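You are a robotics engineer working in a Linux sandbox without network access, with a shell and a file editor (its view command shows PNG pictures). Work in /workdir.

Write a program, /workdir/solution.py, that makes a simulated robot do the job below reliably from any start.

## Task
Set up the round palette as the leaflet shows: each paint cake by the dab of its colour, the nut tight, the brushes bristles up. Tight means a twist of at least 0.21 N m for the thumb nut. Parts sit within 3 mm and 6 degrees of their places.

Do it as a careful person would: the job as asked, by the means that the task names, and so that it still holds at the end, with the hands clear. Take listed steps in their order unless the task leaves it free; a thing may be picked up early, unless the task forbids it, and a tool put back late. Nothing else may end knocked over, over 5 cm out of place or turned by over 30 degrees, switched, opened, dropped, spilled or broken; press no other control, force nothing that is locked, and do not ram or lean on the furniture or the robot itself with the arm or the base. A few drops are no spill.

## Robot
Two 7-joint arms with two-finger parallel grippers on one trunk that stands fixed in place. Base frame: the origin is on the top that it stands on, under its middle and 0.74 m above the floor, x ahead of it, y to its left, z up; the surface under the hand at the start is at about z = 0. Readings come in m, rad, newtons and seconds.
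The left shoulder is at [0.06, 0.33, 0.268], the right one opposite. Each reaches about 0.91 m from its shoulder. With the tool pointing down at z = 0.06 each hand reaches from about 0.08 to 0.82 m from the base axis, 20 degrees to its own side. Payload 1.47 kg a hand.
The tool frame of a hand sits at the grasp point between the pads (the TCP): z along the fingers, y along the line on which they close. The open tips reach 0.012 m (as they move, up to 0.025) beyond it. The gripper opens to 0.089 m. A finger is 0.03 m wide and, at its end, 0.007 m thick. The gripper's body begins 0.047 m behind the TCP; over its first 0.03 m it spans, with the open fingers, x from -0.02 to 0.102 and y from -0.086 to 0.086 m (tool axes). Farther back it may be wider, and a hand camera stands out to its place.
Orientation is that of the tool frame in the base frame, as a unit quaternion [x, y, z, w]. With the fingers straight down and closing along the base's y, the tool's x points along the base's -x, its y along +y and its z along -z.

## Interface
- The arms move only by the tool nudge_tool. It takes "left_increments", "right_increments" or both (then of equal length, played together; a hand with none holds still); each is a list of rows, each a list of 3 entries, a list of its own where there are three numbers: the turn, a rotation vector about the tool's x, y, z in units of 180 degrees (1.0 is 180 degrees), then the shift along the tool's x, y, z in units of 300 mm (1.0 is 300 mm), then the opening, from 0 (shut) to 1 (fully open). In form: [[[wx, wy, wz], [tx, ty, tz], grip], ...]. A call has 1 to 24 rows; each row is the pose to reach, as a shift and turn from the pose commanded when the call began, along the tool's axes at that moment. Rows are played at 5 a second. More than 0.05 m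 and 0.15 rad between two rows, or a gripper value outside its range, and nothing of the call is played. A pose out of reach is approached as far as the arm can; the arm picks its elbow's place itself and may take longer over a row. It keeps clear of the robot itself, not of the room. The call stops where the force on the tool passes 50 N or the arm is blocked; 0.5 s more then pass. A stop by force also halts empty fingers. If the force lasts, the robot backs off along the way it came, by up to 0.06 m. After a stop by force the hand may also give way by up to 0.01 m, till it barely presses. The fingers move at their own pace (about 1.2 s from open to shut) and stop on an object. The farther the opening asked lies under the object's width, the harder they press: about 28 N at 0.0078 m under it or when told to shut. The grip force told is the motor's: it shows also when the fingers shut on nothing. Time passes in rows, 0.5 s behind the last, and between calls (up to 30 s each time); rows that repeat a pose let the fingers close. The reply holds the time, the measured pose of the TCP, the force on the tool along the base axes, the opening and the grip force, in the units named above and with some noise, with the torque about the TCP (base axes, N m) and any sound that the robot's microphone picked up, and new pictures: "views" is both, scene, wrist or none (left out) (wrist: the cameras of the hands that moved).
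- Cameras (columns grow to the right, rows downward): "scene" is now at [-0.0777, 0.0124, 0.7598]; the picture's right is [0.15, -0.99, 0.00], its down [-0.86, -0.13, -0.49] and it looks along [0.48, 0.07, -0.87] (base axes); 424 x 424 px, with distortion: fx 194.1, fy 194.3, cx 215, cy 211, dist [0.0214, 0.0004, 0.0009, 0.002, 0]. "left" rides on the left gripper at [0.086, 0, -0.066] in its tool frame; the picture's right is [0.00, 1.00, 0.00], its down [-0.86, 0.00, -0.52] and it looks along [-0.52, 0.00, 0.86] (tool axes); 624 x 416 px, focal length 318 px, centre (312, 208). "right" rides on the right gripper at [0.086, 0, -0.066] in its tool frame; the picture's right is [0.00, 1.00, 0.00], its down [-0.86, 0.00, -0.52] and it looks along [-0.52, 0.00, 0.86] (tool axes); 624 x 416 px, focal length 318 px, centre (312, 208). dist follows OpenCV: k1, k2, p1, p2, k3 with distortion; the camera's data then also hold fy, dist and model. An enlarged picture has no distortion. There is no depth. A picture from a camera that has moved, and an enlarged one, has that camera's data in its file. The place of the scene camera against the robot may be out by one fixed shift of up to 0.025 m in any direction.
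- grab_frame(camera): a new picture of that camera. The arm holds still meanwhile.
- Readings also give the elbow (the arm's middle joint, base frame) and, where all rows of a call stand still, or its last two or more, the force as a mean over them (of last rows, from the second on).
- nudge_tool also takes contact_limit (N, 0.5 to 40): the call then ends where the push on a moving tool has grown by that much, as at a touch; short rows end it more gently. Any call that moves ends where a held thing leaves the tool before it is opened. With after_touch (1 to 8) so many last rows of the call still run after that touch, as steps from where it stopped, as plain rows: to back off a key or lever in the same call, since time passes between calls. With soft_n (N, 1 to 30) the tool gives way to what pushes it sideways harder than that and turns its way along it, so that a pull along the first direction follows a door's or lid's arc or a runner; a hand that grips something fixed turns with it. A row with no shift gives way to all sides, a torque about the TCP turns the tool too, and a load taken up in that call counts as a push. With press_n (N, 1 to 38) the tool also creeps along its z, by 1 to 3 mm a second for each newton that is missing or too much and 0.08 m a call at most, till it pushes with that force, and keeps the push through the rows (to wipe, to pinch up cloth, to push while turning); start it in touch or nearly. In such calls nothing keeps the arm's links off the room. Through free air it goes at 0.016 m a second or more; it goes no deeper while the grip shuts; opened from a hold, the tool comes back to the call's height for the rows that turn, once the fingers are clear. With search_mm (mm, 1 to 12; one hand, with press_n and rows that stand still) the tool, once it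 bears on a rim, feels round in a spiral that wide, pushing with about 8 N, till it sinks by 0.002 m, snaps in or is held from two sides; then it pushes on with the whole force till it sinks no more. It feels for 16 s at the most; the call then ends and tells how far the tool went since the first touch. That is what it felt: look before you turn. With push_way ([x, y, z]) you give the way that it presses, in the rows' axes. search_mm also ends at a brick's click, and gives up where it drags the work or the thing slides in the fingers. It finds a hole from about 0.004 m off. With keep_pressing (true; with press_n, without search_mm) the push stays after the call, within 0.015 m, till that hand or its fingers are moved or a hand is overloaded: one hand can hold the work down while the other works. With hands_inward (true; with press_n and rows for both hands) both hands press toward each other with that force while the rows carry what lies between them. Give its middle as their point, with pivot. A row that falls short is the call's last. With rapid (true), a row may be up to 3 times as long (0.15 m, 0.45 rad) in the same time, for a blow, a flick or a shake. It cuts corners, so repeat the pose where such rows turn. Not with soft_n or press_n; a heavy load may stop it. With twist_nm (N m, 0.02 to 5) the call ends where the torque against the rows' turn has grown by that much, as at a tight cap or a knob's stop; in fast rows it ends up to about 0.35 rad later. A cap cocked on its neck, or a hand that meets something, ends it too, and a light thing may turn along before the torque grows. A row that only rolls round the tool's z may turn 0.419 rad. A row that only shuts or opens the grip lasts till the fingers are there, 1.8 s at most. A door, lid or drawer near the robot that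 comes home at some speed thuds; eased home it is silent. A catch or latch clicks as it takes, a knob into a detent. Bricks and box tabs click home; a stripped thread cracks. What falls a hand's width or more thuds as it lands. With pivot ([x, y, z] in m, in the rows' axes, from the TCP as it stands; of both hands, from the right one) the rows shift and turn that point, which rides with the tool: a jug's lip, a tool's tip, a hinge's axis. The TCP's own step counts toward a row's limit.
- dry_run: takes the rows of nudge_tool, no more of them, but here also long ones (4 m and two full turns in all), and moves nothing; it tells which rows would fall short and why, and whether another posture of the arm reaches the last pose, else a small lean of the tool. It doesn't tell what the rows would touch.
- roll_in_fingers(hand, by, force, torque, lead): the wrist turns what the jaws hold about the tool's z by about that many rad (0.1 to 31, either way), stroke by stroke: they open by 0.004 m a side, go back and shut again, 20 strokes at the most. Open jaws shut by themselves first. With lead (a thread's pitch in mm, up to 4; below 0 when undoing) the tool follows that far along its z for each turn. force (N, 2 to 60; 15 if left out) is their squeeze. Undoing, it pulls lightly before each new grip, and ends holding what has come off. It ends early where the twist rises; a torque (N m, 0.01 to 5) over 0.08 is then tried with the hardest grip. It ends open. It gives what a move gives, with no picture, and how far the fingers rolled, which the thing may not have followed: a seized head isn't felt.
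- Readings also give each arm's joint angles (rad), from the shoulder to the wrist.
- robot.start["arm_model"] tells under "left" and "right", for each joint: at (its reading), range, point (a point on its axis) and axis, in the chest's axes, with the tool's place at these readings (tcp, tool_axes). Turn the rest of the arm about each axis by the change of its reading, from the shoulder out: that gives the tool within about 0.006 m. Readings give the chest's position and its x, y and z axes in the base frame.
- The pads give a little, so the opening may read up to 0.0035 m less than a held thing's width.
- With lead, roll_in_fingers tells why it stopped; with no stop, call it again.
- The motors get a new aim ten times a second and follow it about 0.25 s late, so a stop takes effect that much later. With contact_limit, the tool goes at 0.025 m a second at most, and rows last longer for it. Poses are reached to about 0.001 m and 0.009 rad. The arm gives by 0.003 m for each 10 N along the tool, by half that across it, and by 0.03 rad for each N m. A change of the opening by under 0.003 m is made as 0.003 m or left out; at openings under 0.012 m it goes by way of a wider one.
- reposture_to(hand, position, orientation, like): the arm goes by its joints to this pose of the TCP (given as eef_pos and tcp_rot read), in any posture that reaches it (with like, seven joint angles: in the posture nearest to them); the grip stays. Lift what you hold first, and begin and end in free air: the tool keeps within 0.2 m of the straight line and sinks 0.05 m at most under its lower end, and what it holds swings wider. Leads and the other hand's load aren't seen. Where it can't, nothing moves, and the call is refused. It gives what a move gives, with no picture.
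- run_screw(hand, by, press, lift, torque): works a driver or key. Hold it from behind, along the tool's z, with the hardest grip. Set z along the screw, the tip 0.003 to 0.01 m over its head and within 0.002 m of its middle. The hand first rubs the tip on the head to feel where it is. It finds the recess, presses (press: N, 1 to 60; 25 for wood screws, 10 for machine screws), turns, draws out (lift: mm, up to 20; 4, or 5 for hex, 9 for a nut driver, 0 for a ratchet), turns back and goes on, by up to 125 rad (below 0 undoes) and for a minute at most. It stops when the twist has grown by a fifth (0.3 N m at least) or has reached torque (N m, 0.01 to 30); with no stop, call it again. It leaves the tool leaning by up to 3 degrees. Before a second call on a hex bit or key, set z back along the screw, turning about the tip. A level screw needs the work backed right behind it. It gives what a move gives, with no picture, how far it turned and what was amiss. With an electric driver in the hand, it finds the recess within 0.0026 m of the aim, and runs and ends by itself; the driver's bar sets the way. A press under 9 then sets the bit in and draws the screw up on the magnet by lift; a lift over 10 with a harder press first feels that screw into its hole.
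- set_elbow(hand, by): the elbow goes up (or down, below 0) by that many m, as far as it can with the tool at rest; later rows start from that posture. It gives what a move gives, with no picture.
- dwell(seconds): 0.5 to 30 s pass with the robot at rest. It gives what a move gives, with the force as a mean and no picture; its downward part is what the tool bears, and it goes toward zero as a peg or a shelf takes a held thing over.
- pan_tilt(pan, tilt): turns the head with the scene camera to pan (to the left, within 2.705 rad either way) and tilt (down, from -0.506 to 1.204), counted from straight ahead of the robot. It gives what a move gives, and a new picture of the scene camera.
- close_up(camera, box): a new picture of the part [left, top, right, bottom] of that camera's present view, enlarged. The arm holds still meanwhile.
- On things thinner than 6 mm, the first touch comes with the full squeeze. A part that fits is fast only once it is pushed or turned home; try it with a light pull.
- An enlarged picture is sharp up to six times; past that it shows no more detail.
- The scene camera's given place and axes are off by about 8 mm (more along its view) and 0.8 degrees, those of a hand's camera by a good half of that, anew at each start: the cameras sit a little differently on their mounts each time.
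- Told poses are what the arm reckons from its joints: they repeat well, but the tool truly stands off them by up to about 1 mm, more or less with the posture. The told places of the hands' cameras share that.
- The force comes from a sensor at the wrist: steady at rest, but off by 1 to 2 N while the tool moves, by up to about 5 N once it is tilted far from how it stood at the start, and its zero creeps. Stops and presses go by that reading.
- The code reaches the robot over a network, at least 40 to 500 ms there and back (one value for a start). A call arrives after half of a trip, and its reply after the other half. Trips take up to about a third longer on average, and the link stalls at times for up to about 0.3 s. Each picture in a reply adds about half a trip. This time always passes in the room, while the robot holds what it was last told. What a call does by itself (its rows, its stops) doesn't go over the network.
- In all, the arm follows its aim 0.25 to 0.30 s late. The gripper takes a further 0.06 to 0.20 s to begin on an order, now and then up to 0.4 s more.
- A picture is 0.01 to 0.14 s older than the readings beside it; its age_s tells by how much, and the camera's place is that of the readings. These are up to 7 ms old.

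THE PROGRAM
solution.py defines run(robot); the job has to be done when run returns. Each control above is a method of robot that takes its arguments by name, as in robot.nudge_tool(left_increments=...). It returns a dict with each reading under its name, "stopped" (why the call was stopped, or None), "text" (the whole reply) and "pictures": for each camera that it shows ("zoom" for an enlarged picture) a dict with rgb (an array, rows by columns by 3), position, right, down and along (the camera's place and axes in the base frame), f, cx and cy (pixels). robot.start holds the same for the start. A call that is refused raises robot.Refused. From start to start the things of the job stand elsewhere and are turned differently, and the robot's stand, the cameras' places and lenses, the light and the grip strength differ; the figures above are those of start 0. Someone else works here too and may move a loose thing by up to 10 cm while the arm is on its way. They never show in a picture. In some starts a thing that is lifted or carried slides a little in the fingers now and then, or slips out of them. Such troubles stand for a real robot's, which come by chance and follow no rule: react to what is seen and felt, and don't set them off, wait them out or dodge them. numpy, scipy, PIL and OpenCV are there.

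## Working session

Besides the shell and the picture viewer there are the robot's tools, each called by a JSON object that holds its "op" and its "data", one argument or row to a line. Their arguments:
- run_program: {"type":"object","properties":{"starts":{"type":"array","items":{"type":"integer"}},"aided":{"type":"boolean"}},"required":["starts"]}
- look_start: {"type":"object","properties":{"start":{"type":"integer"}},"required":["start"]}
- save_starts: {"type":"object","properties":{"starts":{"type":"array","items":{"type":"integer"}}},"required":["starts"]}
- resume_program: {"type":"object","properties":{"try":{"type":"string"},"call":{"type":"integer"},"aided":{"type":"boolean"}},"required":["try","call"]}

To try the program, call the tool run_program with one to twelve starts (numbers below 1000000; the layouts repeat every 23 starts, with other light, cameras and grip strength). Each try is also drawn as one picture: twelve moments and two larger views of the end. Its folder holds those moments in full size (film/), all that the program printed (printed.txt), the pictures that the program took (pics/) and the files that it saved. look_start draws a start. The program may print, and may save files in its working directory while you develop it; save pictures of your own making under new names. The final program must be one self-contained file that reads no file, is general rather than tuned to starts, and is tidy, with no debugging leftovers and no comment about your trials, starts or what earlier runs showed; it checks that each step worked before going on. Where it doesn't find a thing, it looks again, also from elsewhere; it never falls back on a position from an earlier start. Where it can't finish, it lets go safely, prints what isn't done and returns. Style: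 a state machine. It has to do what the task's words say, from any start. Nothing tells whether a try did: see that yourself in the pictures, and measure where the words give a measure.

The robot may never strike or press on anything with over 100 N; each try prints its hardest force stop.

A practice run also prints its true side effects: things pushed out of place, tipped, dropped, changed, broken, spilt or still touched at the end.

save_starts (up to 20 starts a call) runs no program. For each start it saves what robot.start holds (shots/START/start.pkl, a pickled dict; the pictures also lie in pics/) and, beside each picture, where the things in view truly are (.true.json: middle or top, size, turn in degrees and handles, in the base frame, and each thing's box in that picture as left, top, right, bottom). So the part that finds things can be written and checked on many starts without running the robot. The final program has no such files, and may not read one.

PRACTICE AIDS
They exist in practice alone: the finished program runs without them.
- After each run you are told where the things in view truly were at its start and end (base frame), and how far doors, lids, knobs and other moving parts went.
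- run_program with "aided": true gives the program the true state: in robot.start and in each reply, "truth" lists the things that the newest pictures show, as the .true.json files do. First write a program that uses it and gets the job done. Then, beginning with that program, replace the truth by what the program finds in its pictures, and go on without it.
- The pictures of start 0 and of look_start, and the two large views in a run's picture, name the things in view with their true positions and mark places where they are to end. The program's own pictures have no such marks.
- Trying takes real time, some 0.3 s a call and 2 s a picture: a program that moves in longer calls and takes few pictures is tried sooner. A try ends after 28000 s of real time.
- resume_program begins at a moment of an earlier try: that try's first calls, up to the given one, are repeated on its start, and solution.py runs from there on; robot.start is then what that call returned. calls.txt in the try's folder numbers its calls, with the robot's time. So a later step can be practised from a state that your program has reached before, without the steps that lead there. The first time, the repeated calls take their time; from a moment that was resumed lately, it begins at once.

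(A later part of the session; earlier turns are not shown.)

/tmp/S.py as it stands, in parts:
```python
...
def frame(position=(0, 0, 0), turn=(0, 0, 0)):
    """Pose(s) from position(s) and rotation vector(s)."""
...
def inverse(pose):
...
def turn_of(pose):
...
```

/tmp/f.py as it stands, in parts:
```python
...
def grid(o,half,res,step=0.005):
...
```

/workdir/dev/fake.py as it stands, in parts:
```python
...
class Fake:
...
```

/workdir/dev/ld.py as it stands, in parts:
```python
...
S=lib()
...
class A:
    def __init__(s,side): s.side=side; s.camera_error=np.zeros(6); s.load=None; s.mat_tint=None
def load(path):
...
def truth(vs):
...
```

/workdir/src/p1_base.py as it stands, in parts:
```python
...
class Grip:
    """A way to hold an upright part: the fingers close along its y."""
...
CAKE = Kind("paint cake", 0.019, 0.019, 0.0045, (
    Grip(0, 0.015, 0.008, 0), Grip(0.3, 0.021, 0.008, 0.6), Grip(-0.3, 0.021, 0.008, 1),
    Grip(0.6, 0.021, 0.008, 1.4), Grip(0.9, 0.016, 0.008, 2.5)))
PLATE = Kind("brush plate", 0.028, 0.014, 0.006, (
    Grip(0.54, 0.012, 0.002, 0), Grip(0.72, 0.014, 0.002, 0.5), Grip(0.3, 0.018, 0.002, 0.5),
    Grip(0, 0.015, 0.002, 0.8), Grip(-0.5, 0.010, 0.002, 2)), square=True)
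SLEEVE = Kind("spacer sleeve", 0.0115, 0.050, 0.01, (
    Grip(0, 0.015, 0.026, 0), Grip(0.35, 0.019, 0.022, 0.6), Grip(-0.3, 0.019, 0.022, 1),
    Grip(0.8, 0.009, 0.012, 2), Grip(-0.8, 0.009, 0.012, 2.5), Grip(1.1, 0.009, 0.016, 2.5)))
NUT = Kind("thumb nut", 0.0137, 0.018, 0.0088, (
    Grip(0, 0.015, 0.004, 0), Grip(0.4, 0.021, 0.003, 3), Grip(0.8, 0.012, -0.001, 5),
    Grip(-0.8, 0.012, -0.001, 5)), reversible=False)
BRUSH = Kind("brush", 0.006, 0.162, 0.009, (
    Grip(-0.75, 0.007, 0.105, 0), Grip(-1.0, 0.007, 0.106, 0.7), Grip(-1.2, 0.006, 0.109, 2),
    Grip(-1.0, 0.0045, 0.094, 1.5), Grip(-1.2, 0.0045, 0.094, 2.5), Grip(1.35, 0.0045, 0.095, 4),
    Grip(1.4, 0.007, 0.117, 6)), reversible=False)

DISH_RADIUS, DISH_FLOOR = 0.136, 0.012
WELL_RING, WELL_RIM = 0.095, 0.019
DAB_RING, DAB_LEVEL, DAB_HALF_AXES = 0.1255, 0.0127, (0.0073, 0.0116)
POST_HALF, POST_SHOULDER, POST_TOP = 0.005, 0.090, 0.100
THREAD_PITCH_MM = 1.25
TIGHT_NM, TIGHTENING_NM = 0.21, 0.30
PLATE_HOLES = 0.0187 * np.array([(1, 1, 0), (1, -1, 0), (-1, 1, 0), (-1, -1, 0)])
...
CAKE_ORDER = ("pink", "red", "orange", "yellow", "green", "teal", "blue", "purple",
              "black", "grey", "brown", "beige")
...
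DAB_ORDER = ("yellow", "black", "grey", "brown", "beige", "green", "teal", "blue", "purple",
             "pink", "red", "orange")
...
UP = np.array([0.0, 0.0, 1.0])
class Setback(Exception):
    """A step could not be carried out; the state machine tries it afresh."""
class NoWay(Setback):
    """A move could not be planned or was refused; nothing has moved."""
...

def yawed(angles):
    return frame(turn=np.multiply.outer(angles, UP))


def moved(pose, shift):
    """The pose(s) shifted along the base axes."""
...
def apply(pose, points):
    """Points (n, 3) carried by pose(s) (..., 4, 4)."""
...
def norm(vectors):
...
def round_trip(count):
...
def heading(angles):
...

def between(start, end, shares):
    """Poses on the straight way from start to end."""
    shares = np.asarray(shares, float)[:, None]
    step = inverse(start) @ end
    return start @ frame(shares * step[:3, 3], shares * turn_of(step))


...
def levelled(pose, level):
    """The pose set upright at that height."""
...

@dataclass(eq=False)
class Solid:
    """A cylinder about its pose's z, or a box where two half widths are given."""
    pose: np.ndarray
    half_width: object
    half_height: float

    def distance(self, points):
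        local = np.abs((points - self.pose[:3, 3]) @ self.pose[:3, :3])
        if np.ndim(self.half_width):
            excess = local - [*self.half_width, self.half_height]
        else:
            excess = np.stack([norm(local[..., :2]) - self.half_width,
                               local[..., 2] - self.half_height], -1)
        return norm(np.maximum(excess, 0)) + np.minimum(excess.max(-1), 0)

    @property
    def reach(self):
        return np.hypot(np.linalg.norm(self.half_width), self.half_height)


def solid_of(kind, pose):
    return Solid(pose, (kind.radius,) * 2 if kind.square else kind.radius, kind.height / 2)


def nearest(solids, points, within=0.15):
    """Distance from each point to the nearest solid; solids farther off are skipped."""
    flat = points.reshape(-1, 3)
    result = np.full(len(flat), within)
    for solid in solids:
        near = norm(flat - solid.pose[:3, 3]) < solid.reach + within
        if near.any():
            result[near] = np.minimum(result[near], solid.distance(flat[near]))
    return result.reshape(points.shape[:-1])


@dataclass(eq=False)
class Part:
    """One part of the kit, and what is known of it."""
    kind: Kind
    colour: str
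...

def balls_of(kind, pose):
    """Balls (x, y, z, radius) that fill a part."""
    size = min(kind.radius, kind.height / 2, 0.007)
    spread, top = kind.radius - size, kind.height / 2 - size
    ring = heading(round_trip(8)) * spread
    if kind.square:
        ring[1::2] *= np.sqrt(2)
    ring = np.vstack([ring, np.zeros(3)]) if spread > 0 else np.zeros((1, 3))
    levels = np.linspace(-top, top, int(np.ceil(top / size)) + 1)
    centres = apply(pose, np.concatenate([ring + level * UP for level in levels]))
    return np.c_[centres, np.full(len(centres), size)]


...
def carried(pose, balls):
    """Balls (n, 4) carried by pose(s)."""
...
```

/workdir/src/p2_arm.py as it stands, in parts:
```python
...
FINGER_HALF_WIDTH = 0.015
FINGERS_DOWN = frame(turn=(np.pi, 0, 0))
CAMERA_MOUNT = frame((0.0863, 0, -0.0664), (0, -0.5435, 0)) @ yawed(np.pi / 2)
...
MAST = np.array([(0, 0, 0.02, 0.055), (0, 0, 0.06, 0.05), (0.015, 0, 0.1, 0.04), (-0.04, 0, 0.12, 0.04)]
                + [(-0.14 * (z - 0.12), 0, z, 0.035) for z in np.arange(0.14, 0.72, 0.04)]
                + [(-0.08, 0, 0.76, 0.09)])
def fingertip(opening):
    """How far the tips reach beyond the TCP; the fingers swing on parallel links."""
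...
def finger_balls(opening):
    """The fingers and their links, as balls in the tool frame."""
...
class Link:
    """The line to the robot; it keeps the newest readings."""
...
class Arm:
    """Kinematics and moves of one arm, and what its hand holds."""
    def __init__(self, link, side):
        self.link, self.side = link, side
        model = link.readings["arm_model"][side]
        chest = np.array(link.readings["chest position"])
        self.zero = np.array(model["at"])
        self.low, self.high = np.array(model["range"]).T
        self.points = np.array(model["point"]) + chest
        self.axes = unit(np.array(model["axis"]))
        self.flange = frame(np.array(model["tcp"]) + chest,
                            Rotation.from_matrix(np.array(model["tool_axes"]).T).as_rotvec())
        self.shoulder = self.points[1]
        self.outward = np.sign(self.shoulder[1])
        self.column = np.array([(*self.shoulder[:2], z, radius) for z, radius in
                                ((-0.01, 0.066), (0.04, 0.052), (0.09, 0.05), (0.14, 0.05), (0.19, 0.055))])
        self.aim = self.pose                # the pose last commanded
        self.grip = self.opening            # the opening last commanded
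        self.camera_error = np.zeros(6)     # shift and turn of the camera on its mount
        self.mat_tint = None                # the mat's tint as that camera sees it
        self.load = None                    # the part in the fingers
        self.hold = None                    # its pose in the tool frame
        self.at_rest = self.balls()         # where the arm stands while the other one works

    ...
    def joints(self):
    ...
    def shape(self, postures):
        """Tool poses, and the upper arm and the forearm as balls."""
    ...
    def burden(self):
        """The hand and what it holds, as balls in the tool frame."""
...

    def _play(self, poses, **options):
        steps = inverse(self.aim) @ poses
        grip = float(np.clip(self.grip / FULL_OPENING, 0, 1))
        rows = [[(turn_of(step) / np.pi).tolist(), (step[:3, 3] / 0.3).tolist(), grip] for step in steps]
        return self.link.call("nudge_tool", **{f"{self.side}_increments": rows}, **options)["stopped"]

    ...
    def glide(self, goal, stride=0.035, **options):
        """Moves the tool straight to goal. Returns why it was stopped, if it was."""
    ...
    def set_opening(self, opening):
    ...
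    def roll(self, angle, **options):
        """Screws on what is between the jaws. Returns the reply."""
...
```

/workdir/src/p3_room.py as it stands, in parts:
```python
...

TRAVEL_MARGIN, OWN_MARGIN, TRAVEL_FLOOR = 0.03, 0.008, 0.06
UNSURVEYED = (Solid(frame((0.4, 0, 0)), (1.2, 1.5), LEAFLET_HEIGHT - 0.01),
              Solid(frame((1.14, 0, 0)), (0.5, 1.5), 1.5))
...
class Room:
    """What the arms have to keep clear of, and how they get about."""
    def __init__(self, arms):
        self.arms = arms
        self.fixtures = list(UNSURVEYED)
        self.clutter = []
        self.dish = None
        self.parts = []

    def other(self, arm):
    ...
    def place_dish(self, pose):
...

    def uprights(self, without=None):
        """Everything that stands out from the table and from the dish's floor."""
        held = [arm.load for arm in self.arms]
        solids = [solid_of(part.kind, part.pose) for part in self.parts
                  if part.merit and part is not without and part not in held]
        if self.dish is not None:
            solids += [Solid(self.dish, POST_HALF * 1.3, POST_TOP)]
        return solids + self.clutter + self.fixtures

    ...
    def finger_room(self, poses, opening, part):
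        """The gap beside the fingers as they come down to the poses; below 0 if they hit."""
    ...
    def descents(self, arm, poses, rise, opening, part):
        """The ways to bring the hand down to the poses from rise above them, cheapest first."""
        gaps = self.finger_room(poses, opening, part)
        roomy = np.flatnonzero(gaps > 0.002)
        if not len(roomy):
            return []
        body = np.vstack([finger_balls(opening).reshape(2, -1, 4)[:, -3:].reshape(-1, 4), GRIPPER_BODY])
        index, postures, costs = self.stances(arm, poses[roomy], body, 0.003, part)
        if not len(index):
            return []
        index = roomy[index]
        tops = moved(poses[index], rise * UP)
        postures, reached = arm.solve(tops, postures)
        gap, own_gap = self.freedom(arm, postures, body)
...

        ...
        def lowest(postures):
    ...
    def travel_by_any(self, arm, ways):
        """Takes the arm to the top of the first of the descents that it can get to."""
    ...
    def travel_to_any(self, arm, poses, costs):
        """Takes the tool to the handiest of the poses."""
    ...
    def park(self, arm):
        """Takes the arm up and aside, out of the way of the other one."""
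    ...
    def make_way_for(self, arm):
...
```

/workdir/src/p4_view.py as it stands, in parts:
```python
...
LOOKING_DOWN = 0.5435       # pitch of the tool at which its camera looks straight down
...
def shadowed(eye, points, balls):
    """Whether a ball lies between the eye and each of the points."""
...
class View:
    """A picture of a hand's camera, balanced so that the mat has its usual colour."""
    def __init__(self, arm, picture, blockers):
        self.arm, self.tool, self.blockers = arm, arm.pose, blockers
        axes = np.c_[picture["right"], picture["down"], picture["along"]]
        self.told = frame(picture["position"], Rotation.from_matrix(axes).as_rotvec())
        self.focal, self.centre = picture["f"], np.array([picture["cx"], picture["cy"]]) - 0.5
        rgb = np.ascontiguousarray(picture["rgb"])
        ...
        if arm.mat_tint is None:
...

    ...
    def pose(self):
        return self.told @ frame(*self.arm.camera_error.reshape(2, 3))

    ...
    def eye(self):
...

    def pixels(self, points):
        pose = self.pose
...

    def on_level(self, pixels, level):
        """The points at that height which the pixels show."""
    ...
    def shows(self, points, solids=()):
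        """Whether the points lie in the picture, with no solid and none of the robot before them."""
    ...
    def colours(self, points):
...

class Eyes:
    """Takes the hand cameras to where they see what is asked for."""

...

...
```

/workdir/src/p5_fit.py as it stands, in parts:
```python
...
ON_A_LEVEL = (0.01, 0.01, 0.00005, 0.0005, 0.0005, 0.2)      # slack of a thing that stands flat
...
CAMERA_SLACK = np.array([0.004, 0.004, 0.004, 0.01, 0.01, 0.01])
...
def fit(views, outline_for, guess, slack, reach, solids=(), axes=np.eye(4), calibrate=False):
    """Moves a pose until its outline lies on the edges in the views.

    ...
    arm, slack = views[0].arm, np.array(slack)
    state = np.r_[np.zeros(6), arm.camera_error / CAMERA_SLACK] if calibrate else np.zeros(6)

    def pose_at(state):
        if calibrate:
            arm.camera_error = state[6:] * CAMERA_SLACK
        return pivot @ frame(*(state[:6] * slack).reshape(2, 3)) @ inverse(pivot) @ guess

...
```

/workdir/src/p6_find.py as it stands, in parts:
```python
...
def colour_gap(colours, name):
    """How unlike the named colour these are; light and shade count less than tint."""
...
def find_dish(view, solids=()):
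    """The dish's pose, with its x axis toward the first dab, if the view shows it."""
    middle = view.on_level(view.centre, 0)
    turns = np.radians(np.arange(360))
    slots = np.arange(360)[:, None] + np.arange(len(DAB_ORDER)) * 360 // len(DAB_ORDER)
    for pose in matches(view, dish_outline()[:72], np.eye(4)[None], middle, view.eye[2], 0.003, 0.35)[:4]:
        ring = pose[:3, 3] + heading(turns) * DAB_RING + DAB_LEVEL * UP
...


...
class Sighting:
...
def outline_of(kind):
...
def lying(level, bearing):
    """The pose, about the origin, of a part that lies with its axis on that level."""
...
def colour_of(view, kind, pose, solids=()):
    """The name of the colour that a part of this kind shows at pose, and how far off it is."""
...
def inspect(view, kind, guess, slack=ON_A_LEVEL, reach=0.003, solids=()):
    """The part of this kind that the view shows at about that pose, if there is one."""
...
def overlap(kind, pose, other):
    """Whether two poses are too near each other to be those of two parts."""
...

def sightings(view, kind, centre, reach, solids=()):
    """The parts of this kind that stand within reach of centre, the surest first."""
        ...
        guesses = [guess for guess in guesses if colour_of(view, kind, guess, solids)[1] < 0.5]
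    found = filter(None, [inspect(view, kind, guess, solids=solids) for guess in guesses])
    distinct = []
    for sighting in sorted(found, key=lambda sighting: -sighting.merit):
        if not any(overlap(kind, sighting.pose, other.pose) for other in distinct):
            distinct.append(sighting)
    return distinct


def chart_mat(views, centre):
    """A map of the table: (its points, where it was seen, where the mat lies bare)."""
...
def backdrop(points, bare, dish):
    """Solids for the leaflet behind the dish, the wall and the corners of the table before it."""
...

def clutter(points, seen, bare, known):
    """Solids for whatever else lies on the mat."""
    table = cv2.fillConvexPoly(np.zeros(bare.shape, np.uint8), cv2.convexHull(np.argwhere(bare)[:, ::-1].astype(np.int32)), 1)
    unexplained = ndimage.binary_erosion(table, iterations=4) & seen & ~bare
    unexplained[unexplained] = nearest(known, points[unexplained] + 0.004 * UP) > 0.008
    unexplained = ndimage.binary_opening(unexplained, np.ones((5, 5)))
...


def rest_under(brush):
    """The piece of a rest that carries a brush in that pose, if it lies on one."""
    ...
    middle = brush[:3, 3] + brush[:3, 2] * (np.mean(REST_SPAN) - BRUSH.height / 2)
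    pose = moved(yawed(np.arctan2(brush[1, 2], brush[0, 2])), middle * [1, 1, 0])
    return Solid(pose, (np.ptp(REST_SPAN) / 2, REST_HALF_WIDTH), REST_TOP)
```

```bash
cd /workdir; sed -n 26,34p dev/xl.py; cat runs/011_start0/pics/006_right.json; echo; cat > /tmp/t1.py <<'E'
import sys; sys.path[:0]=['/workdir/dev']
from ld import *
for r in ('007','008','010'):
  L=pickle.load(open(f'runs/{r}_start0/log.pkl','rb'))
  for e in L:
    h=e['hand']; st=e['state']
    tool=S.frame(st[h+'_eef_pos'],S.Rotation.from_quat(st[h+'_tcp_rot']).as_rotvec())
    told=S.frame(e['position'],S.Rotation.from_matrix(np.c_[e['right'],e['down'],e['along']]).as_rotvec())
    m=S.inverse(S.CAMERA_MOUNT)@S.inverse(tool)@told
    print(r,e['name'],h,m[:3,3]*1000,S.turn_of(m)*1000, e['age_s'])
for n in range(3):
    st=pickle.load(open(f'shots/{n}/start.pkl','rb'))
    for h in('left','right'):
        e=st['pictures'][h]
        tool=S.frame(st[h+'_eef_pos'],S.Rotation.from_quat(st[h+'_tcp_rot']).as_rotvec())
        told=S.frame(e['position'],S.Rotation.from_matrix(np.c_[e['right'],e['down'],e['along']]).as_rotvec())
        m=S.inverse(S.CAMERA_MOUNT)@S.inverse(tool)@told
        print(n,h,m[:3,3]*1000,S.turn_of(m)*1000)
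E
python3 /tmp/t1.py
```

```text
        print(h,'t',s.last['time_s'],'at',p1,'err',(p1-p)*1000,'rerr %.4f'%Ro.from_matrix(R1.T@R).magnitude(),'F',s.last[h+'_wrist_force'],'w',s.last[h+'_width'],s.last[h+'_gripper_force'],'q',s.last[h+'_joint angles'],s.last['stopped'] or '')
        return s.last
    def shot(s,h,name,box=None):
        r=s.r.grab_frame(camera=h) if box is None else s.r.close_up(camera=h,box=box)
        p=dict(r['pictures'][h if box is None else 'zoom']); p['name']=name; p['hand']=h
        p['state']={k:v for k,v in s.last.items() if k not in('pictures','text')}
        s.log.append(p); return p
    def save(s): pickle.dump(s.log,open('log.pkl','wb'))
def eye(target,R,dist):
{"position": [0.4084, -0.0263, 0.4322], "right": [0.9505, 0.3105, 0.0002], "down": [0.3105, -0.9506, 0.0001], "along": [0.0002, -0.0, -1.0], "f": 317.6, "cx": 312.0, "cy": 208.0, "age_s": 0.12}
007 look right [-0.3265 -0.263  -0.2139] [ 1.3374 -2.152  -0.8713] 0.11
007 pre right [-0.6259 -0.4156 -0.5412] [ 0.7543 -2.0244 -1.0997] 0.11
007 held right [-0.0259 -0.6886 -0.1521] [-0.748  -2.3065 -0.6846] 0.121
007 heldz right [-0.0261 -0.655  -0.0147] [-0.7481 -2.2565 -0.6847] 0.101
007 high right [-0.1496 -0.5999 -0.2288] [-1.1114 -2.0349 -0.6023] 0.093
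007 mid right [-0.5449 -0.7594  0.1431] [-1.1799 -1.6417 -0.8186] 0.103
007 low right [-0.1629 -0.2876  0.4287] [-0.839  -1.4526 -0.8658] 0.109
007 done right [-0.0118 -0.4943 -0.0397] [ 0.1448 -1.1218 -0.4439] 0.105
007 plook left [-0.4596 -0.4269 -0.5843] [ 0.2123 -1.363   0.9931] 0.098
007 pheld left [-0.0051 -0.4047 -0.5972] [ 1.437  -2.0246  0.3765] 0.094
007 phover left [ 0.2046  0.1564 -0.1059] [-0.451   0.2987 -0.2564] 0.123
007 pon left [ 0.1286 -0.1255 -0.5398] [-1.7257 -1.1987  1.0895] 0.103
007 pdown left [-0.1083  0.0483 -0.496 ] [-2.2716  0.3735  0.7958] 0.114
007 pdone left [-0.0207  0.1107 -0.2043] [-0.8677  0.1205  0.848 ] 0.113
008 pdone left [-0.1546 -0.1212 -0.63  ] [-1.5925  0.5013  1.0496] 0.106
008 slook right [-0.166  -0.0318 -0.7208] [ 1.691  -3.622  -1.6788] 0.092
008 shover right [-0.233  -0.5284 -0.3496] [ 0.3616 -1.7018  0.676 ] 0.123
008 pdone left [-0.1297 -0.1123 -0.9604] [-0.978  -0.7124  2.5001] 0.093
008 nlook right [-0.3332  0.2974  0.1117] [-1.8046 -0.3972 -0.1602] 0.116
008 nhover right [-0.313   0.0176 -0.5428] [ 1.1312 -2.2475  0.0407] 0.096
008 non right [-0.2191 -0.5339 -0.4102] [ 0.949  -2.3735  0.4633] 0.097
008 rolled right [-0.5776  0.215   0.2217] [-1.1379  0.5669  2.3068] 0.104
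008 rolled right [-0.4282  0.2948  0.1116] [-2.4551  0.3263 -0.2968] 0.101
010 brush right [-0.4911 -0.4631 -0.4863] [ 1.5883 -2.4437 -0.2909] 0.096
010 brushz right [-0.5531 -0.6234 -0.4648] [ 1.5503 -2.3294 -0.3226] 0.11
010 brush right [-0.7534  0.3152  0.0108] [-1.5989 -0.3189 -0.5675] 0.113
010 brushz right [-0.8525  0.5156  0.0115] [-1.4982 -0.0178 -1.2669] 0.094
010 brush right [-0.6774  0.1317  0.3065] [-2.47    2.0975 -0.04  ] 0.108
010 brushz right [-0.6764  0.2919  0.5791] [-2.1504  2.597  -0.0221] 0.122
0 left [ 0.4068 -0.0497 -0.4968] [0.4712 1.1665 1.5044]
0 right [0.5281 0.3028 0.3326] [0.9492 1.3896 1.6118]
1 left [ 0.2    -0.016  -0.3602] [-0.3325 -0.0768  0.6344]
1 right [ 0.6    -0.0517  0.0856] [-1.1385 -0.0928 -0.0759]
2 left [ 0.4    -0.0499 -0.4975] [ 0.1134  0.9717 -0.0571]
2 right [0.328  0.2561 0.1547] [ 0.1662  1.9032 -0.9419]
```

```bash
cd /workdir; python3 - <<'E'
import re
def sub(path,old,new,count=1):
    s=open(path).read()
    assert s.count(old)>=1,(path,old)
    open(path,'w').write(s.replace(old,new) if count==0 else s.replace(old,new,count))
# --- base
sub('src/p1_base.py','''    Grip(1.4, 0.007, 0.117, 6)), reversible=False)
''','''    Grip(1.4, 0.007, 0.117, 6)), reversible=False)
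KINDS = (BRUSH, PLATE, SLEEVE, NUT, CAKE)
''')
sub('src/p1_base.py','''def yawed(angles):''','''OVERTURNED = frame(turn=(np.pi, 0, 0))


def yawed(angles):''')
sub('src/p1_base.py','''def balls_of(kind, pose):''','''@dataclass(eq=False)
class Slot:
    """Where a part belongs."""
    kind: Kind
    colour: str
    pose: np.ndarray            # in the dish's frame
    mouth: float                # how far over its seat the part first meets the well, post or hole
    part: Part = None           # what fills it

    def __str__(self):
        return str(Part(self.kind, self.colour))

    @property
    def rise(self):
        """How far over its seat the part arrives: clear of the post."""
        return max(self.mouth + 0.03, CRUISE - self.pose[2, 3] + self.kind.height / 2)


def leaflet_slots():
    """The places of all parts, in the order of the leaflet's steps."""
    def slot(kind, colour, foot, mouth, spot=(0, 0, 0)):
        return Slot(kind, colour, frame(spot + (foot + kind.height / 2) * UP), mouth - foot)

    wells = dict(zip(DAB_ORDER, heading(round_trip(len(DAB_ORDER))) * WELL_RING))
    lower_plate = DISH_FLOOR + PLATE.height
    return [*[slot(CAKE, colour, DISH_FLOOR, WELL_RIM, wells[colour]) for colour in CAKE_ORDER],
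            slot(PLATE, "wood", DISH_FLOOR, POST_TOP),
            slot(SLEEVE, "bore", lower_plate, POST_TOP),
            slot(PLATE, "wood", lower_plate + SLEEVE.height, POST_TOP),
            slot(NUT, "brass", POST_SHOULDER, POST_TOP),
            *[slot(BRUSH, "lacquer", DISH_FLOOR, POST_SHOULDER, hole) for hole in PLATE_HOLES]]


def matched(kind, pose, like):
    """Of the poses in which a part looks as it does at pose, the one that is nearest to like."""
    if kind.reversible and pose[:3, 2] @ like[:3, 2] < 0:
        pose = pose @ OVERTURNED
    turn = inverse(pose) @ like
    spin = np.arctan2(turn[1, 0] - turn[0, 1], turn[0, 0] + turn[1, 1])
    return pose @ yawed(np.round(spin / (np.pi / 2)) * np.pi / 2 if kind.square else spin)


def balls_of(kind, pose):''')
sub('src/p1_base.py','''THREAD_PITCH_MM = 1.25
''','''CRUISE = POST_TOP + 0.015       # things are carried with their underside at this height
THREAD_PITCH_MM = 1.25
''')
# --- arm
sub('src/p2_arm.py','FINGERS_DOWN = frame(turn=(np.pi, 0, 0))','FINGERS_DOWN = OVERTURNED')
sub('src/p2_arm.py','self.camera_error = np.zeros(6)     # shift and turn of the camera on its mount','self.camera_error = np.eye(4)       # shift and turn of the camera on its mount')
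sub('src/p2_arm.py','''    def _play(self''','''    def lowest(self):
        """Height of the lowest point of the hand and of what it holds."""
        balls = carried(self.pose, self.burden())
        return (balls[:, 2] - balls[:, 3]).min()

    def is_gripping(self):
        """Whether something keeps the fingers from the opening that they were told."""
        return self.opening > self.grip + 0.0025

    def _play(self''')
# --- room
sub('src/p3_room.py','0.03, 0.008, 0.06','0.03, 0.008, POST_TOP + 0.003')
sub('src/p3_room.py','''        self.dish = None
        self.parts = []
''','''        self.mat = None         # the mat's outline
        self.dish = None
        self.parts = []
''')
sub('src/p3_room.py','''    def uprights(self''','''    def loose(self):
        """The parts that are neither in place nor in a hand."""
        return [part for part in self.parts
                if part.seat is None and all(part is not arm.load for arm in self.arms)]

    def is_on_mat(self, point, margin=0.0):
        """Whether the point lies over the mat, and beside the dish and the fixtures."""
        return (cv2.pointPolygonTest(self.mat, point[:2].tolist(), True) > margin
                and norm(point[:2] - self.dish[:2, 3]) > DISH_RADIUS + margin
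                and nearest(self.fixtures, point) > margin)

    def uprights(self''')
# --- view
s=open('src/p4_view.py').read()
i=s.index('class Eyes:')
open('src/p4_view.py','w').write(s[:i].rstrip()+'\n\n\n')
sub('src/p4_view.py','''        self.arm, self.tool, self.blockers = arm, arm.pose, blockers
''','''        self.arm, self.blockers = arm, blockers
''')
sub('src/p4_view.py','''        self.focal, self.centre =''','''        self.tool = self.told @ inverse(CAMERA_MOUNT)
        self.focal, self.centre =''')
sub('src/p4_view.py','return self.told @ frame(*self.arm.camera_error.reshape(2, 3))','return self.told @ self.arm.camera_error')
sub('src/p5_fit.py','''    state = np.r_[np.zeros(6), arm.camera_error / CAMERA_SLACK] if calibrate else np.zeros(6)
''','''    state = np.zeros(6)
    if calibrate:
        state = np.r_[state, np.r_[arm.camera_error[:3, 3], turn_of(arm.camera_error)] / CAMERA_SLACK]
''')
sub('src/p5_fit.py','arm.camera_error = state[6:] * CAMERA_SLACK','arm.camera_error = frame(*(state[6:] * CAMERA_SLACK).reshape(2, 3))')
sub('src/p6_find.py','''    found = filter(None, [inspect(view, kind, guess, solids=solids) for guess in guesses])
    distinct = []
    for sighting in sorted(found, key=lambda sighting: -sighting.merit):
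        if not any(overlap(kind, sighting.pose, other.pose) for other in distinct):
            distinct.append(sighting)
    return distinct
''','''    return distinct(kind, [inspect(view, kind, guess, solids=solids) for guess in guesses])
''')
sub('src/p6_find.py','''def sightings(view''','''def distinct(kind, found):
    """The surest sighting of each part, the surest first."""
    kept = []
    for sighting in sorted(filter(None, found), key=lambda sighting: -sighting.merit):
        if not any(overlap(kind, sighting.pose, other.pose) for other in kept):
            kept.append(sighting)
    return kept


def sightings(view''')
sub('src/p6_find.py','''def clutter(points, seen, bare, known):
    """Solids for whatever else lies on the mat."""
    table = cv2.fillConvexPoly(np.zeros(bare.shape, np.uint8), cv2.convexHull(np.argwhere(bare)[:, ::-1].astype(np.int32)), 1)
''','''def clutter(points, seen, bare, known):
    """Solids for whatever else lies on the mat."""
    hull = cv2.convexHull(np.argwhere(bare)[:, ::-1].astype(np.int32))
    table = cv2.fillConvexPoly(np.zeros(bare.shape, np.uint8), hull, 1)
''')
sub('dev/ld.py','s.camera_error=np.zeros(6)','s.camera_error=np.eye(4)')
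E
git init -q . 2>/dev/null; printf 'runs\nshots\npics\nstart0\n__pycache__\n' > .gitignore
mv src/p7_grip.py src/p8_grip.py
cat > src/p7_eyes.py <<'E'

# ---------------------------------------------------------------------------------------------
# Looking
# ---------------------------------------------------------------------------------------------

IN_HAND = (0.004, 0.0007, 0.004, 0.01, 0.12, 0.02)      # slack between the pads, in tool axes
SLIDES = [frame((x, 0, z), (0, turn, 0)) for turn in (0, 0.2, -0.2)
          for x in (0, 0.006, -0.006) for z in (0, 0.006, -0.004)]
SEAT_SHIFT, SEAT_TURN = 0.0025, np.radians(5)


class Eyes:
    """Takes the hand cameras to where they see what is asked for, and keeps the room up to date."""

    def __init__(self, link, room):
        self.link, self.room = link, room

    def snap(self, arm):
        picture = self.link.call("grab_frame", camera=arm.side)["pictures"][arm.side]
        fingers = carried(arm.pose, finger_balls(arm.opening)) + [0, 0, 0, 0.0015]
        body = [arm.column, arm.shape(arm.joints[None])[1][0], self.room.other(arm).balls(), MAST]
        return View(arm, picture, np.vstack([fingers, *body]))

    def look_at(self, arm, target, distance, pitch=LOOKING_DOWN, earlier=(), without=None):
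        """A view of target from about that distance and pitch, unlike the earlier views."""
        self.room.make_way_for(arm)
        yaws, pitches, scales = (grid.ravel() for grid in np.meshgrid(
            round_trip(10), np.array([-0.15, 0.15, LOOKING_DOWN, 0.9]), np.array([1, 1.35])))
        poses = yawed(yaws) @ FINGERS_DOWN @ frame(turn=np.outer(pitches, [0, 1, 0]))
        sights = apply(poses @ CAMERA_MOUNT, np.array([[0, -0.15 * distance, distance]]))[:, 0]
        eyes = (poses @ CAMERA_MOUNT)[:, :3, 3]
        poses = moved(poses, target - eyes - (sights - eyes) * scales[:, None])
        eyes = (poses @ CAMERA_MOUNT)[:, :3, 3]
        costs = 1.5 * np.abs(pitches - pitch) + 2 * (scales - 1)
        for view in earlier:
            costs += 2 * np.maximum(1 - norm(turn_of(inverse(view.tool) @ poses)) / 1.6, 0)
        blockers = np.vstack([arm.column, self.room.other(arm).balls(), MAST]) + [0, 0, 0, 0.015]
        sightlines = target + np.linspace(0.15, 1, 30)[:, None, None] * (eyes - target)
        solids = [solid for solid in self.room.uprights(without) if solid not in UNSURVEYED]
        costs += 3 * shadowed(target, eyes, blockers) + 3 * (nearest(solids, sightlines).min(0) < 0.008)
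        self.room.travel_to_any(arm, poses, costs)
        return self.snap(arm)

    def screens(self, view, without=None):
        """What may hide something from the view, besides the robot."""
        arm = view.arm
        load = [solid_of(arm.load.kind, view.tool @ arm.hold)] if arm.load else []
        return self.room.uprights(without) + load

    def calibrate(self, views):
        """Fits the dish's pose and the camera's error on its mount to views of one camera."""
        pose = next(filter(lambda pose: pose is not None, map(find_dish, views)), None)
        if pose is None:
            raise Setback(f"the {views[0].arm.side} camera does not see the dish")
        for reach in (0.012, 0.003):
            found = fit(views, dish_outline, pose, ON_A_LEVEL, reach, calibrate=True)
            pose = found.pose
        if found.support < 0.7:
            raise Setback("the views of the dish do not agree")
        self.room.place_dish(levelled(pose, 0))

    def follow_dish(self, view):
        """Corrects the dish's pose by a view. Returns whether that shows it where it stood."""
        solids = self.screens(view)
        found = fit([view], dish_outline, self.room.dish, ON_A_LEVEL, 0.004, solids)
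        dabs = apply(found.pose, heading(round_trip(len(DAB_ORDER))) * DAB_RING + DAB_LEVEL * UP)
        gaps = np.array([colour_gap(colour, name) for colour, name in zip(view.colours(dabs), DAB_ORDER)])
        gaps = gaps[view.shows(dabs, solids)]
        if len(gaps) < 2 or np.median(gaps) > 0.3 or found.support < 0.7:
            return False
        self.room.place_dish(levelled(found.pose, 0))
        return True

    def view_dish(self, arm, pitch=LOOKING_DOWN, earlier=()):
        """A view of the dish, by which its pose is corrected; it is sought if it has moved."""
        views = list(earlier)
        for distance in (0.27, 0.42, 0.42):
            view = self.look_at(arm, self.room.dish[:3, 3] + 0.04 * UP, distance, pitch, views)
            if self.follow_dish(view):
                return view
            pose = find_dish(view)
            if pose is not None:
                self.room.place_dish(pose)
                if self.follow_dish(view):
                    return view
            views.append(view)
        raise Setback("the dish is not to be seen")

    def measure_hold(self, view):
        """Finds how the load sits in the fingers."""
        arm, best = view.arm, None
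        for slide in SLIDES:
            found = fit([view], outline_of(arm.load.kind), view.tool @ slide @ arm.hold,
                        IN_HAND, 0.003, axes=view.tool)
            if best is None or found.support > best.support + 0.03:
                best = found
            if best.support > 0.85:
                break
        if best.support < 0.6:
            raise Setback(f"the {arm.load} is not to be made out in the fingers")
        arm.hold = inverse(view.tool) @ best.pose

    def recall(self, views, part):
        """What is left of a part's last sighting after these views."""
        if not part.merit:
            return None
        rim = balls_of(part.kind, part.pose)[:, :3]
        clear = [view for view in views if view.shows(rim, self.screens(view, part)).mean() > 0.9]
        if not clear:
            return Sighting(part.pose, part.colour, min(part.merit, 0.8))
        again = distinct(part.kind, [inspect(view, part.kind, part.pose) for view in clear])
        return next((sighting for sighting in again if sighting.colour == part.colour), None)

    def notice(self, views, reach, centre=None):
        """Updates the loose parts by what the views show near centre, or near their middles."""
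        room = self.room
        for kind in KINDS:
            loose = [part for part in room.loose() if part.kind is kind]
            rests = [part.rest for part in room.parts if part.rest and kind is not BRUSH]
            found = [sighting for view in views if loose
                     for sighting in sightings(view, kind, view.middle if centre is None else centre, reach)
                     if room.is_on_mat(sighting.pose[:3, 3]) and nearest(rests, sighting.pose[:3, 3]) > 0]
            found = distinct(kind, found)
            for colour in dict.fromkeys(part.colour for part in loose):
                alike = [part for part in loose if part.colour == colour]
                pool = ([sighting for sighting in found if sighting.colour == colour]
                        + [self.recall(views, part) for part in alike])
                allot(alike, distinct(kind, pool)[:len(alike)])

    def seat_of(self, views, part, slot):
        """The part's pose in the dish's frame if the views show it in that slot, else None."""
        kind, seat = slot.kind, self.room.dish @ slot.pose
        solids = self.screens(views[0], part)
        found = fit(views, outline_of(kind), seat, ON_A_LEVEL, 0.003, solids)
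        error = inverse(seat) @ found.pose
        seated = (found.support > 0.6 and found.shown > 0.3 and norm(error[:3, 3]) < SEAT_SHIFT
                  and any(colour_of(view, kind, found.pose, solids)[0] == slot.colour for view in views))
        return slot.pose @ error if seated else None


def allot(parts, found):
    """Gives each sighting to the one of these like parts that was nearest; the others are lost."""
    gaps = [[1.0 if part.pose is None else norm(part.pose[:3, 3] - sighting.pose[:3, 3])
             for sighting in found] for part in parts]
    for part in parts:
        part.merit = 0.0
    for row, column in zip(*linear_sum_assignment(np.reshape(gaps, (len(parts), len(found))))):
        part, sighting = parts[row], found[column]
        part.pose, part.merit = sighting.pose, sighting.merit
        if part.kind is BRUSH:
            part.rest = rest_under(part.pose) or part.rest

E
cat > src/p8_grip.py <<'E'

# ---------------------------------------------------------------------------------------------
# Choosing a grip
# ---------------------------------------------------------------------------------------------

FINGER_PLAY, RELEASE_PLAY, SQUEEZE = 0.014, 0.009, 0.008


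def hold_for(kind, grip):
    """The pose of a part in the frame of the tool that grips it so."""
    tool = FINGERS_DOWN @ frame(turn=(0, grip.pitch, 0))
    across = np.copysign(grip.depth - FINGER_HALF_WIDTH * np.cos(grip.pitch), grip.pitch)
    level = grip.level - kind.height / 2 + FINGER_HALF_WIDTH * np.sin(abs(grip.pitch))
    return inverse(moved(tool, np.array([across, 0, level]) - fingertip(2 * kind.radius) * tool[:3, 2]))


def spins(kind):
    """Turns about its axis that leave a part as it is."""
    return yawed(round_trip(4 if kind.square else 18))


def lift_for(kind, pose):
    """How far a part at pose has to rise before it may be carried."""
    balls = balls_of(kind, pose)
    return max(CRUISE - (balls[:, 2] - balls[:, 3]).min(), 0.04)


def pick_ways(room, arm, part, hold):
    """The ways to take a part from where it lies, so that it sits in the fingers at hold."""
    kind, turns = part.kind, spins(part.kind)
    if kind.reversible:
        turns = np.concatenate([turns, turns @ OVERTURNED])
    standing = abs(part.pose[2, 2]) > 0.75
    pose = part.pose if standing or kind.square else matched(kind, part.pose, lying(0, bearing_of(part.pose)))
    tools = pose @ turns @ inverse(hold)
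    tools = tools[(np.abs(tools[:, 2, 1]) < (0.45 if standing else 0.1)) & (tools[:, 2, 2] < -0.6)]
    return room.descents(arm, tools, lift_for(kind, pose), 2 * kind.radius + FINGER_PLAY, part)


def place_ways(room, arm, part, hold, slot):
    """The ways to bring a part that sits in the fingers at hold to its slot."""
    tools = room.dish @ slot.pose @ spins(part.kind) @ inverse(hold)
    return room.descents(arm, tools, slot.rise, 2 * part.kind.radius + RELEASE_PLAY, part)


def choose_grip(room, part, slot, habit, failed=()):
    """The best (arm, grip, ways to pick) that also gets the part into its slot."""
    best, best_cost = None, np.inf
    for grip in sorted(part.kind.grips, key=lambda grip: grip.cost):
        hold = hold_for(part.kind, grip)
        for arm in room.arms:
            cost = grip.cost + 0.3 * (arm is not habit) + 2 * failed.count((arm, grip))
            picks = pick_ways(room, arm, part, hold) if cost < best_cost else []
            if not picks or cost + picks[0].cost >= best_cost:
                continue
            places = place_ways(room, arm, part, hold, slot)
            if places and cost + picks[0].cost + places[0].cost < best_cost:
                best, best_cost = (arm, grip, picks), cost + picks[0].cost + places[0].cost
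    if best is None:
        raise NoWay(f"no hand can take the {part} to its place")
    return best

E
python3 - <<'E'
def sub(path,old,new):
    s=open(path).read(); assert s.count(old)>=1,(path,old)
    open(path,'w').write(s.replace(old,new,1))
sub('/workdir/src/p1_base.py','def between(start','''def bearing_of(pose):
    """The direction in which the pose's z points, seen from above."""
    return np.arctan2(pose[1, 2], pose[0, 2])


def between(start''')
sub('/workdir/src/p6_find.py','yawed(np.arctan2(brush[1, 2], brush[0, 2]))','yawed(bearing_of(brush))')
sub('/workdir/src/p6_find.py','    middle = view.on_level(view.centre, 0)\n','')
sub('/workdir/src/p6_find.py','np.eye(4)[None], middle,','np.eye(4)[None], view.middle,')
sub('/workdir/src/p4_view.py','    def pixels(self','''    @property
    def middle(self):
        """The point of the table in the picture's middle."""
        return self.on_level(self.centre, 0)

    def pixels(self''')
sub('/workdir/src/p3_room.py','''        gaps = self.finger_room(poses, opening, part)
        roomy''','''        gaps = self.finger_room(poses, opening, part) if len(poses) else np.zeros(0)
        roomy''')
E
cat > src/p9_job.py <<'E'

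# ---------------------------------------------------------------------------------------------
# The job
# ---------------------------------------------------------------------------------------------

SURVEY_SPOTS = ((0.32, 0.0), (0.55, 0.1), (0.12, 0.1), (0.3, 0.38), (0.55, 0.5), (0.2, 0.68))
SLIM_OPENING = 0.012
NEARBY = 0.14               # how far from its last place a part is looked for first
GUARD_N, INSERT_N = 5, 8
PATIENCE = 16               # setbacks in a row, after which the job is given up


class State(Enum):
    SURVEY = auto()
    CHOOSE = auto()
    SEARCH = auto()
    APPROACH = auto()
    GRASP = auto()
    CARRY = auto()
    ALIGN = auto()
    INSERT = auto()
    TIGHTEN = auto()
    RELEASE = auto()
    VERIFY = auto()
    SET_DOWN = auto()
    RECOVER = auto()
    REVIEW = auto()
    FINISH = auto()
    DONE = auto()


class Job:
    """The state machine. Each state is the method of its name, which returns the next state."""

    def __init__(self, robot):
        link = Link(robot)
        self.room = Room([Arm(link, side) for side in ("left", "right")])
        self.eyes = Eyes(link, self.room)
        self.slots = leaflet_slots()
        self.room.parts = [Part(slot.kind, slot.colour) for slot in self.slots]
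        self.arm = self.room.arms[0]    # the arm at work
        self.slot = self.part = self.grip = None
        self.surveyed = False
        self.failed = []                # the (arm, grip) that have failed with this slot
        self.setbacks = 0               # since the last part went in
        self.misses = 0                 # of those, since the part was gripped

    def run(self):
        state = State.SURVEY
        while state is not State.DONE:
            state = self.step(state)

    def step(self, state):
        try:
            return getattr(self, state.name.lower())()
        except Setback as setback:
            print(f"{state.name.lower()}: {setback}")
            self.setbacks += 1
            self.misses += 1
            return State.RECOVER if self.setbacks < PATIENCE else State.FINISH

    # -- helpers ------------------------------------------------------------------------------

    def tool_for(self, pose):
        """The tool pose, nearest to the present one, that has the part at pose."""
        arm = self.arm
        return matched(self.part.kind, pose, arm.aim @ arm.hold) @ inverse(arm.hold)

    def over_seat(self, height):
        return moved(self.tool_for(self.room.dish @ self.slot.pose), height * UP)

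    def gap_to_seat(self):
        return (self.arm.pose @ self.arm.hold)[2, 3] - self.slot.pose[2, 3]

    def move(self, goal, **options):
        """A straight move that nothing should stop."""
        stopped = self.arm.glide(goal, **options)
        if stopped:
            raise Setback(f"the {self.arm.side} hand was stopped: {stopped}")

    def check_load(self):
        if not self.arm.is_gripping():
            raise Setback(f"the {self.part} has left the fingers")

    def let_go(self):
        """Opens the fingers just enough; the part stays where it is."""
        arm, part = self.arm, self.arm.load
        part.pose = arm.pose @ arm.hold
        arm.set_opening(2 * part.kind.radius + RELEASE_PLAY)
        arm.load = None

    def sweep(self, arm):
        """Views of that arm's side of the table, one by one."""
        self.arm = arm
        for x, y in SURVEY_SPOTS:
            try:
                yield self.eyes.look_at(arm, np.array([x, y * arm.outward, 0]), 0.48)
            except NoWay:
                continue

    # -- states -------------------------------------------------------------------------------

    def survey(self):
        """Charts the table, calibrates both cameras on the dish and finds the parts."""
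        room, eyes = self.room, self.eyes
        arms = sorted(room.arms, key=lambda arm: arm.outward * arm.pose[1, 3])
        views = {}
        for arm in arms:
            arm.set_opening(SLIM_OPENING)
        for arm in arms:
            views[arm] = list(self.sweep(arm))
            eyes.calibrate(views[arm])
        far = sum(views.values(), [])
        points, _, bare = chart_mat(far, room.dish[:3, 3] * [1, 0, 0])
        room.fixtures = backdrop(points, bare, room.dish)
        room.mat = cv2.convexHull(points[bare][:, :2].astype(np.float32))
        for self.arm in reversed(arms):
            near = []
            for distance, pitch in ((0.24, LOOKING_DOWN), (0.22, 0.15), (0.26, 0.9), (0.22, -0.15)):
                near.append(eyes.look_at(self.arm, room.dish[:3, 3] + DISH_FLOOR * UP, distance, pitch, near))
            eyes.calibrate(near + views[self.arm])
        eyes.notice(far, 0.4)
        room.clutter = []
        room.clutter = clutter(*chart_mat(far, room.dish[:3, 3] * [1, 0, 0]), room.solids())
        self.surveyed = True
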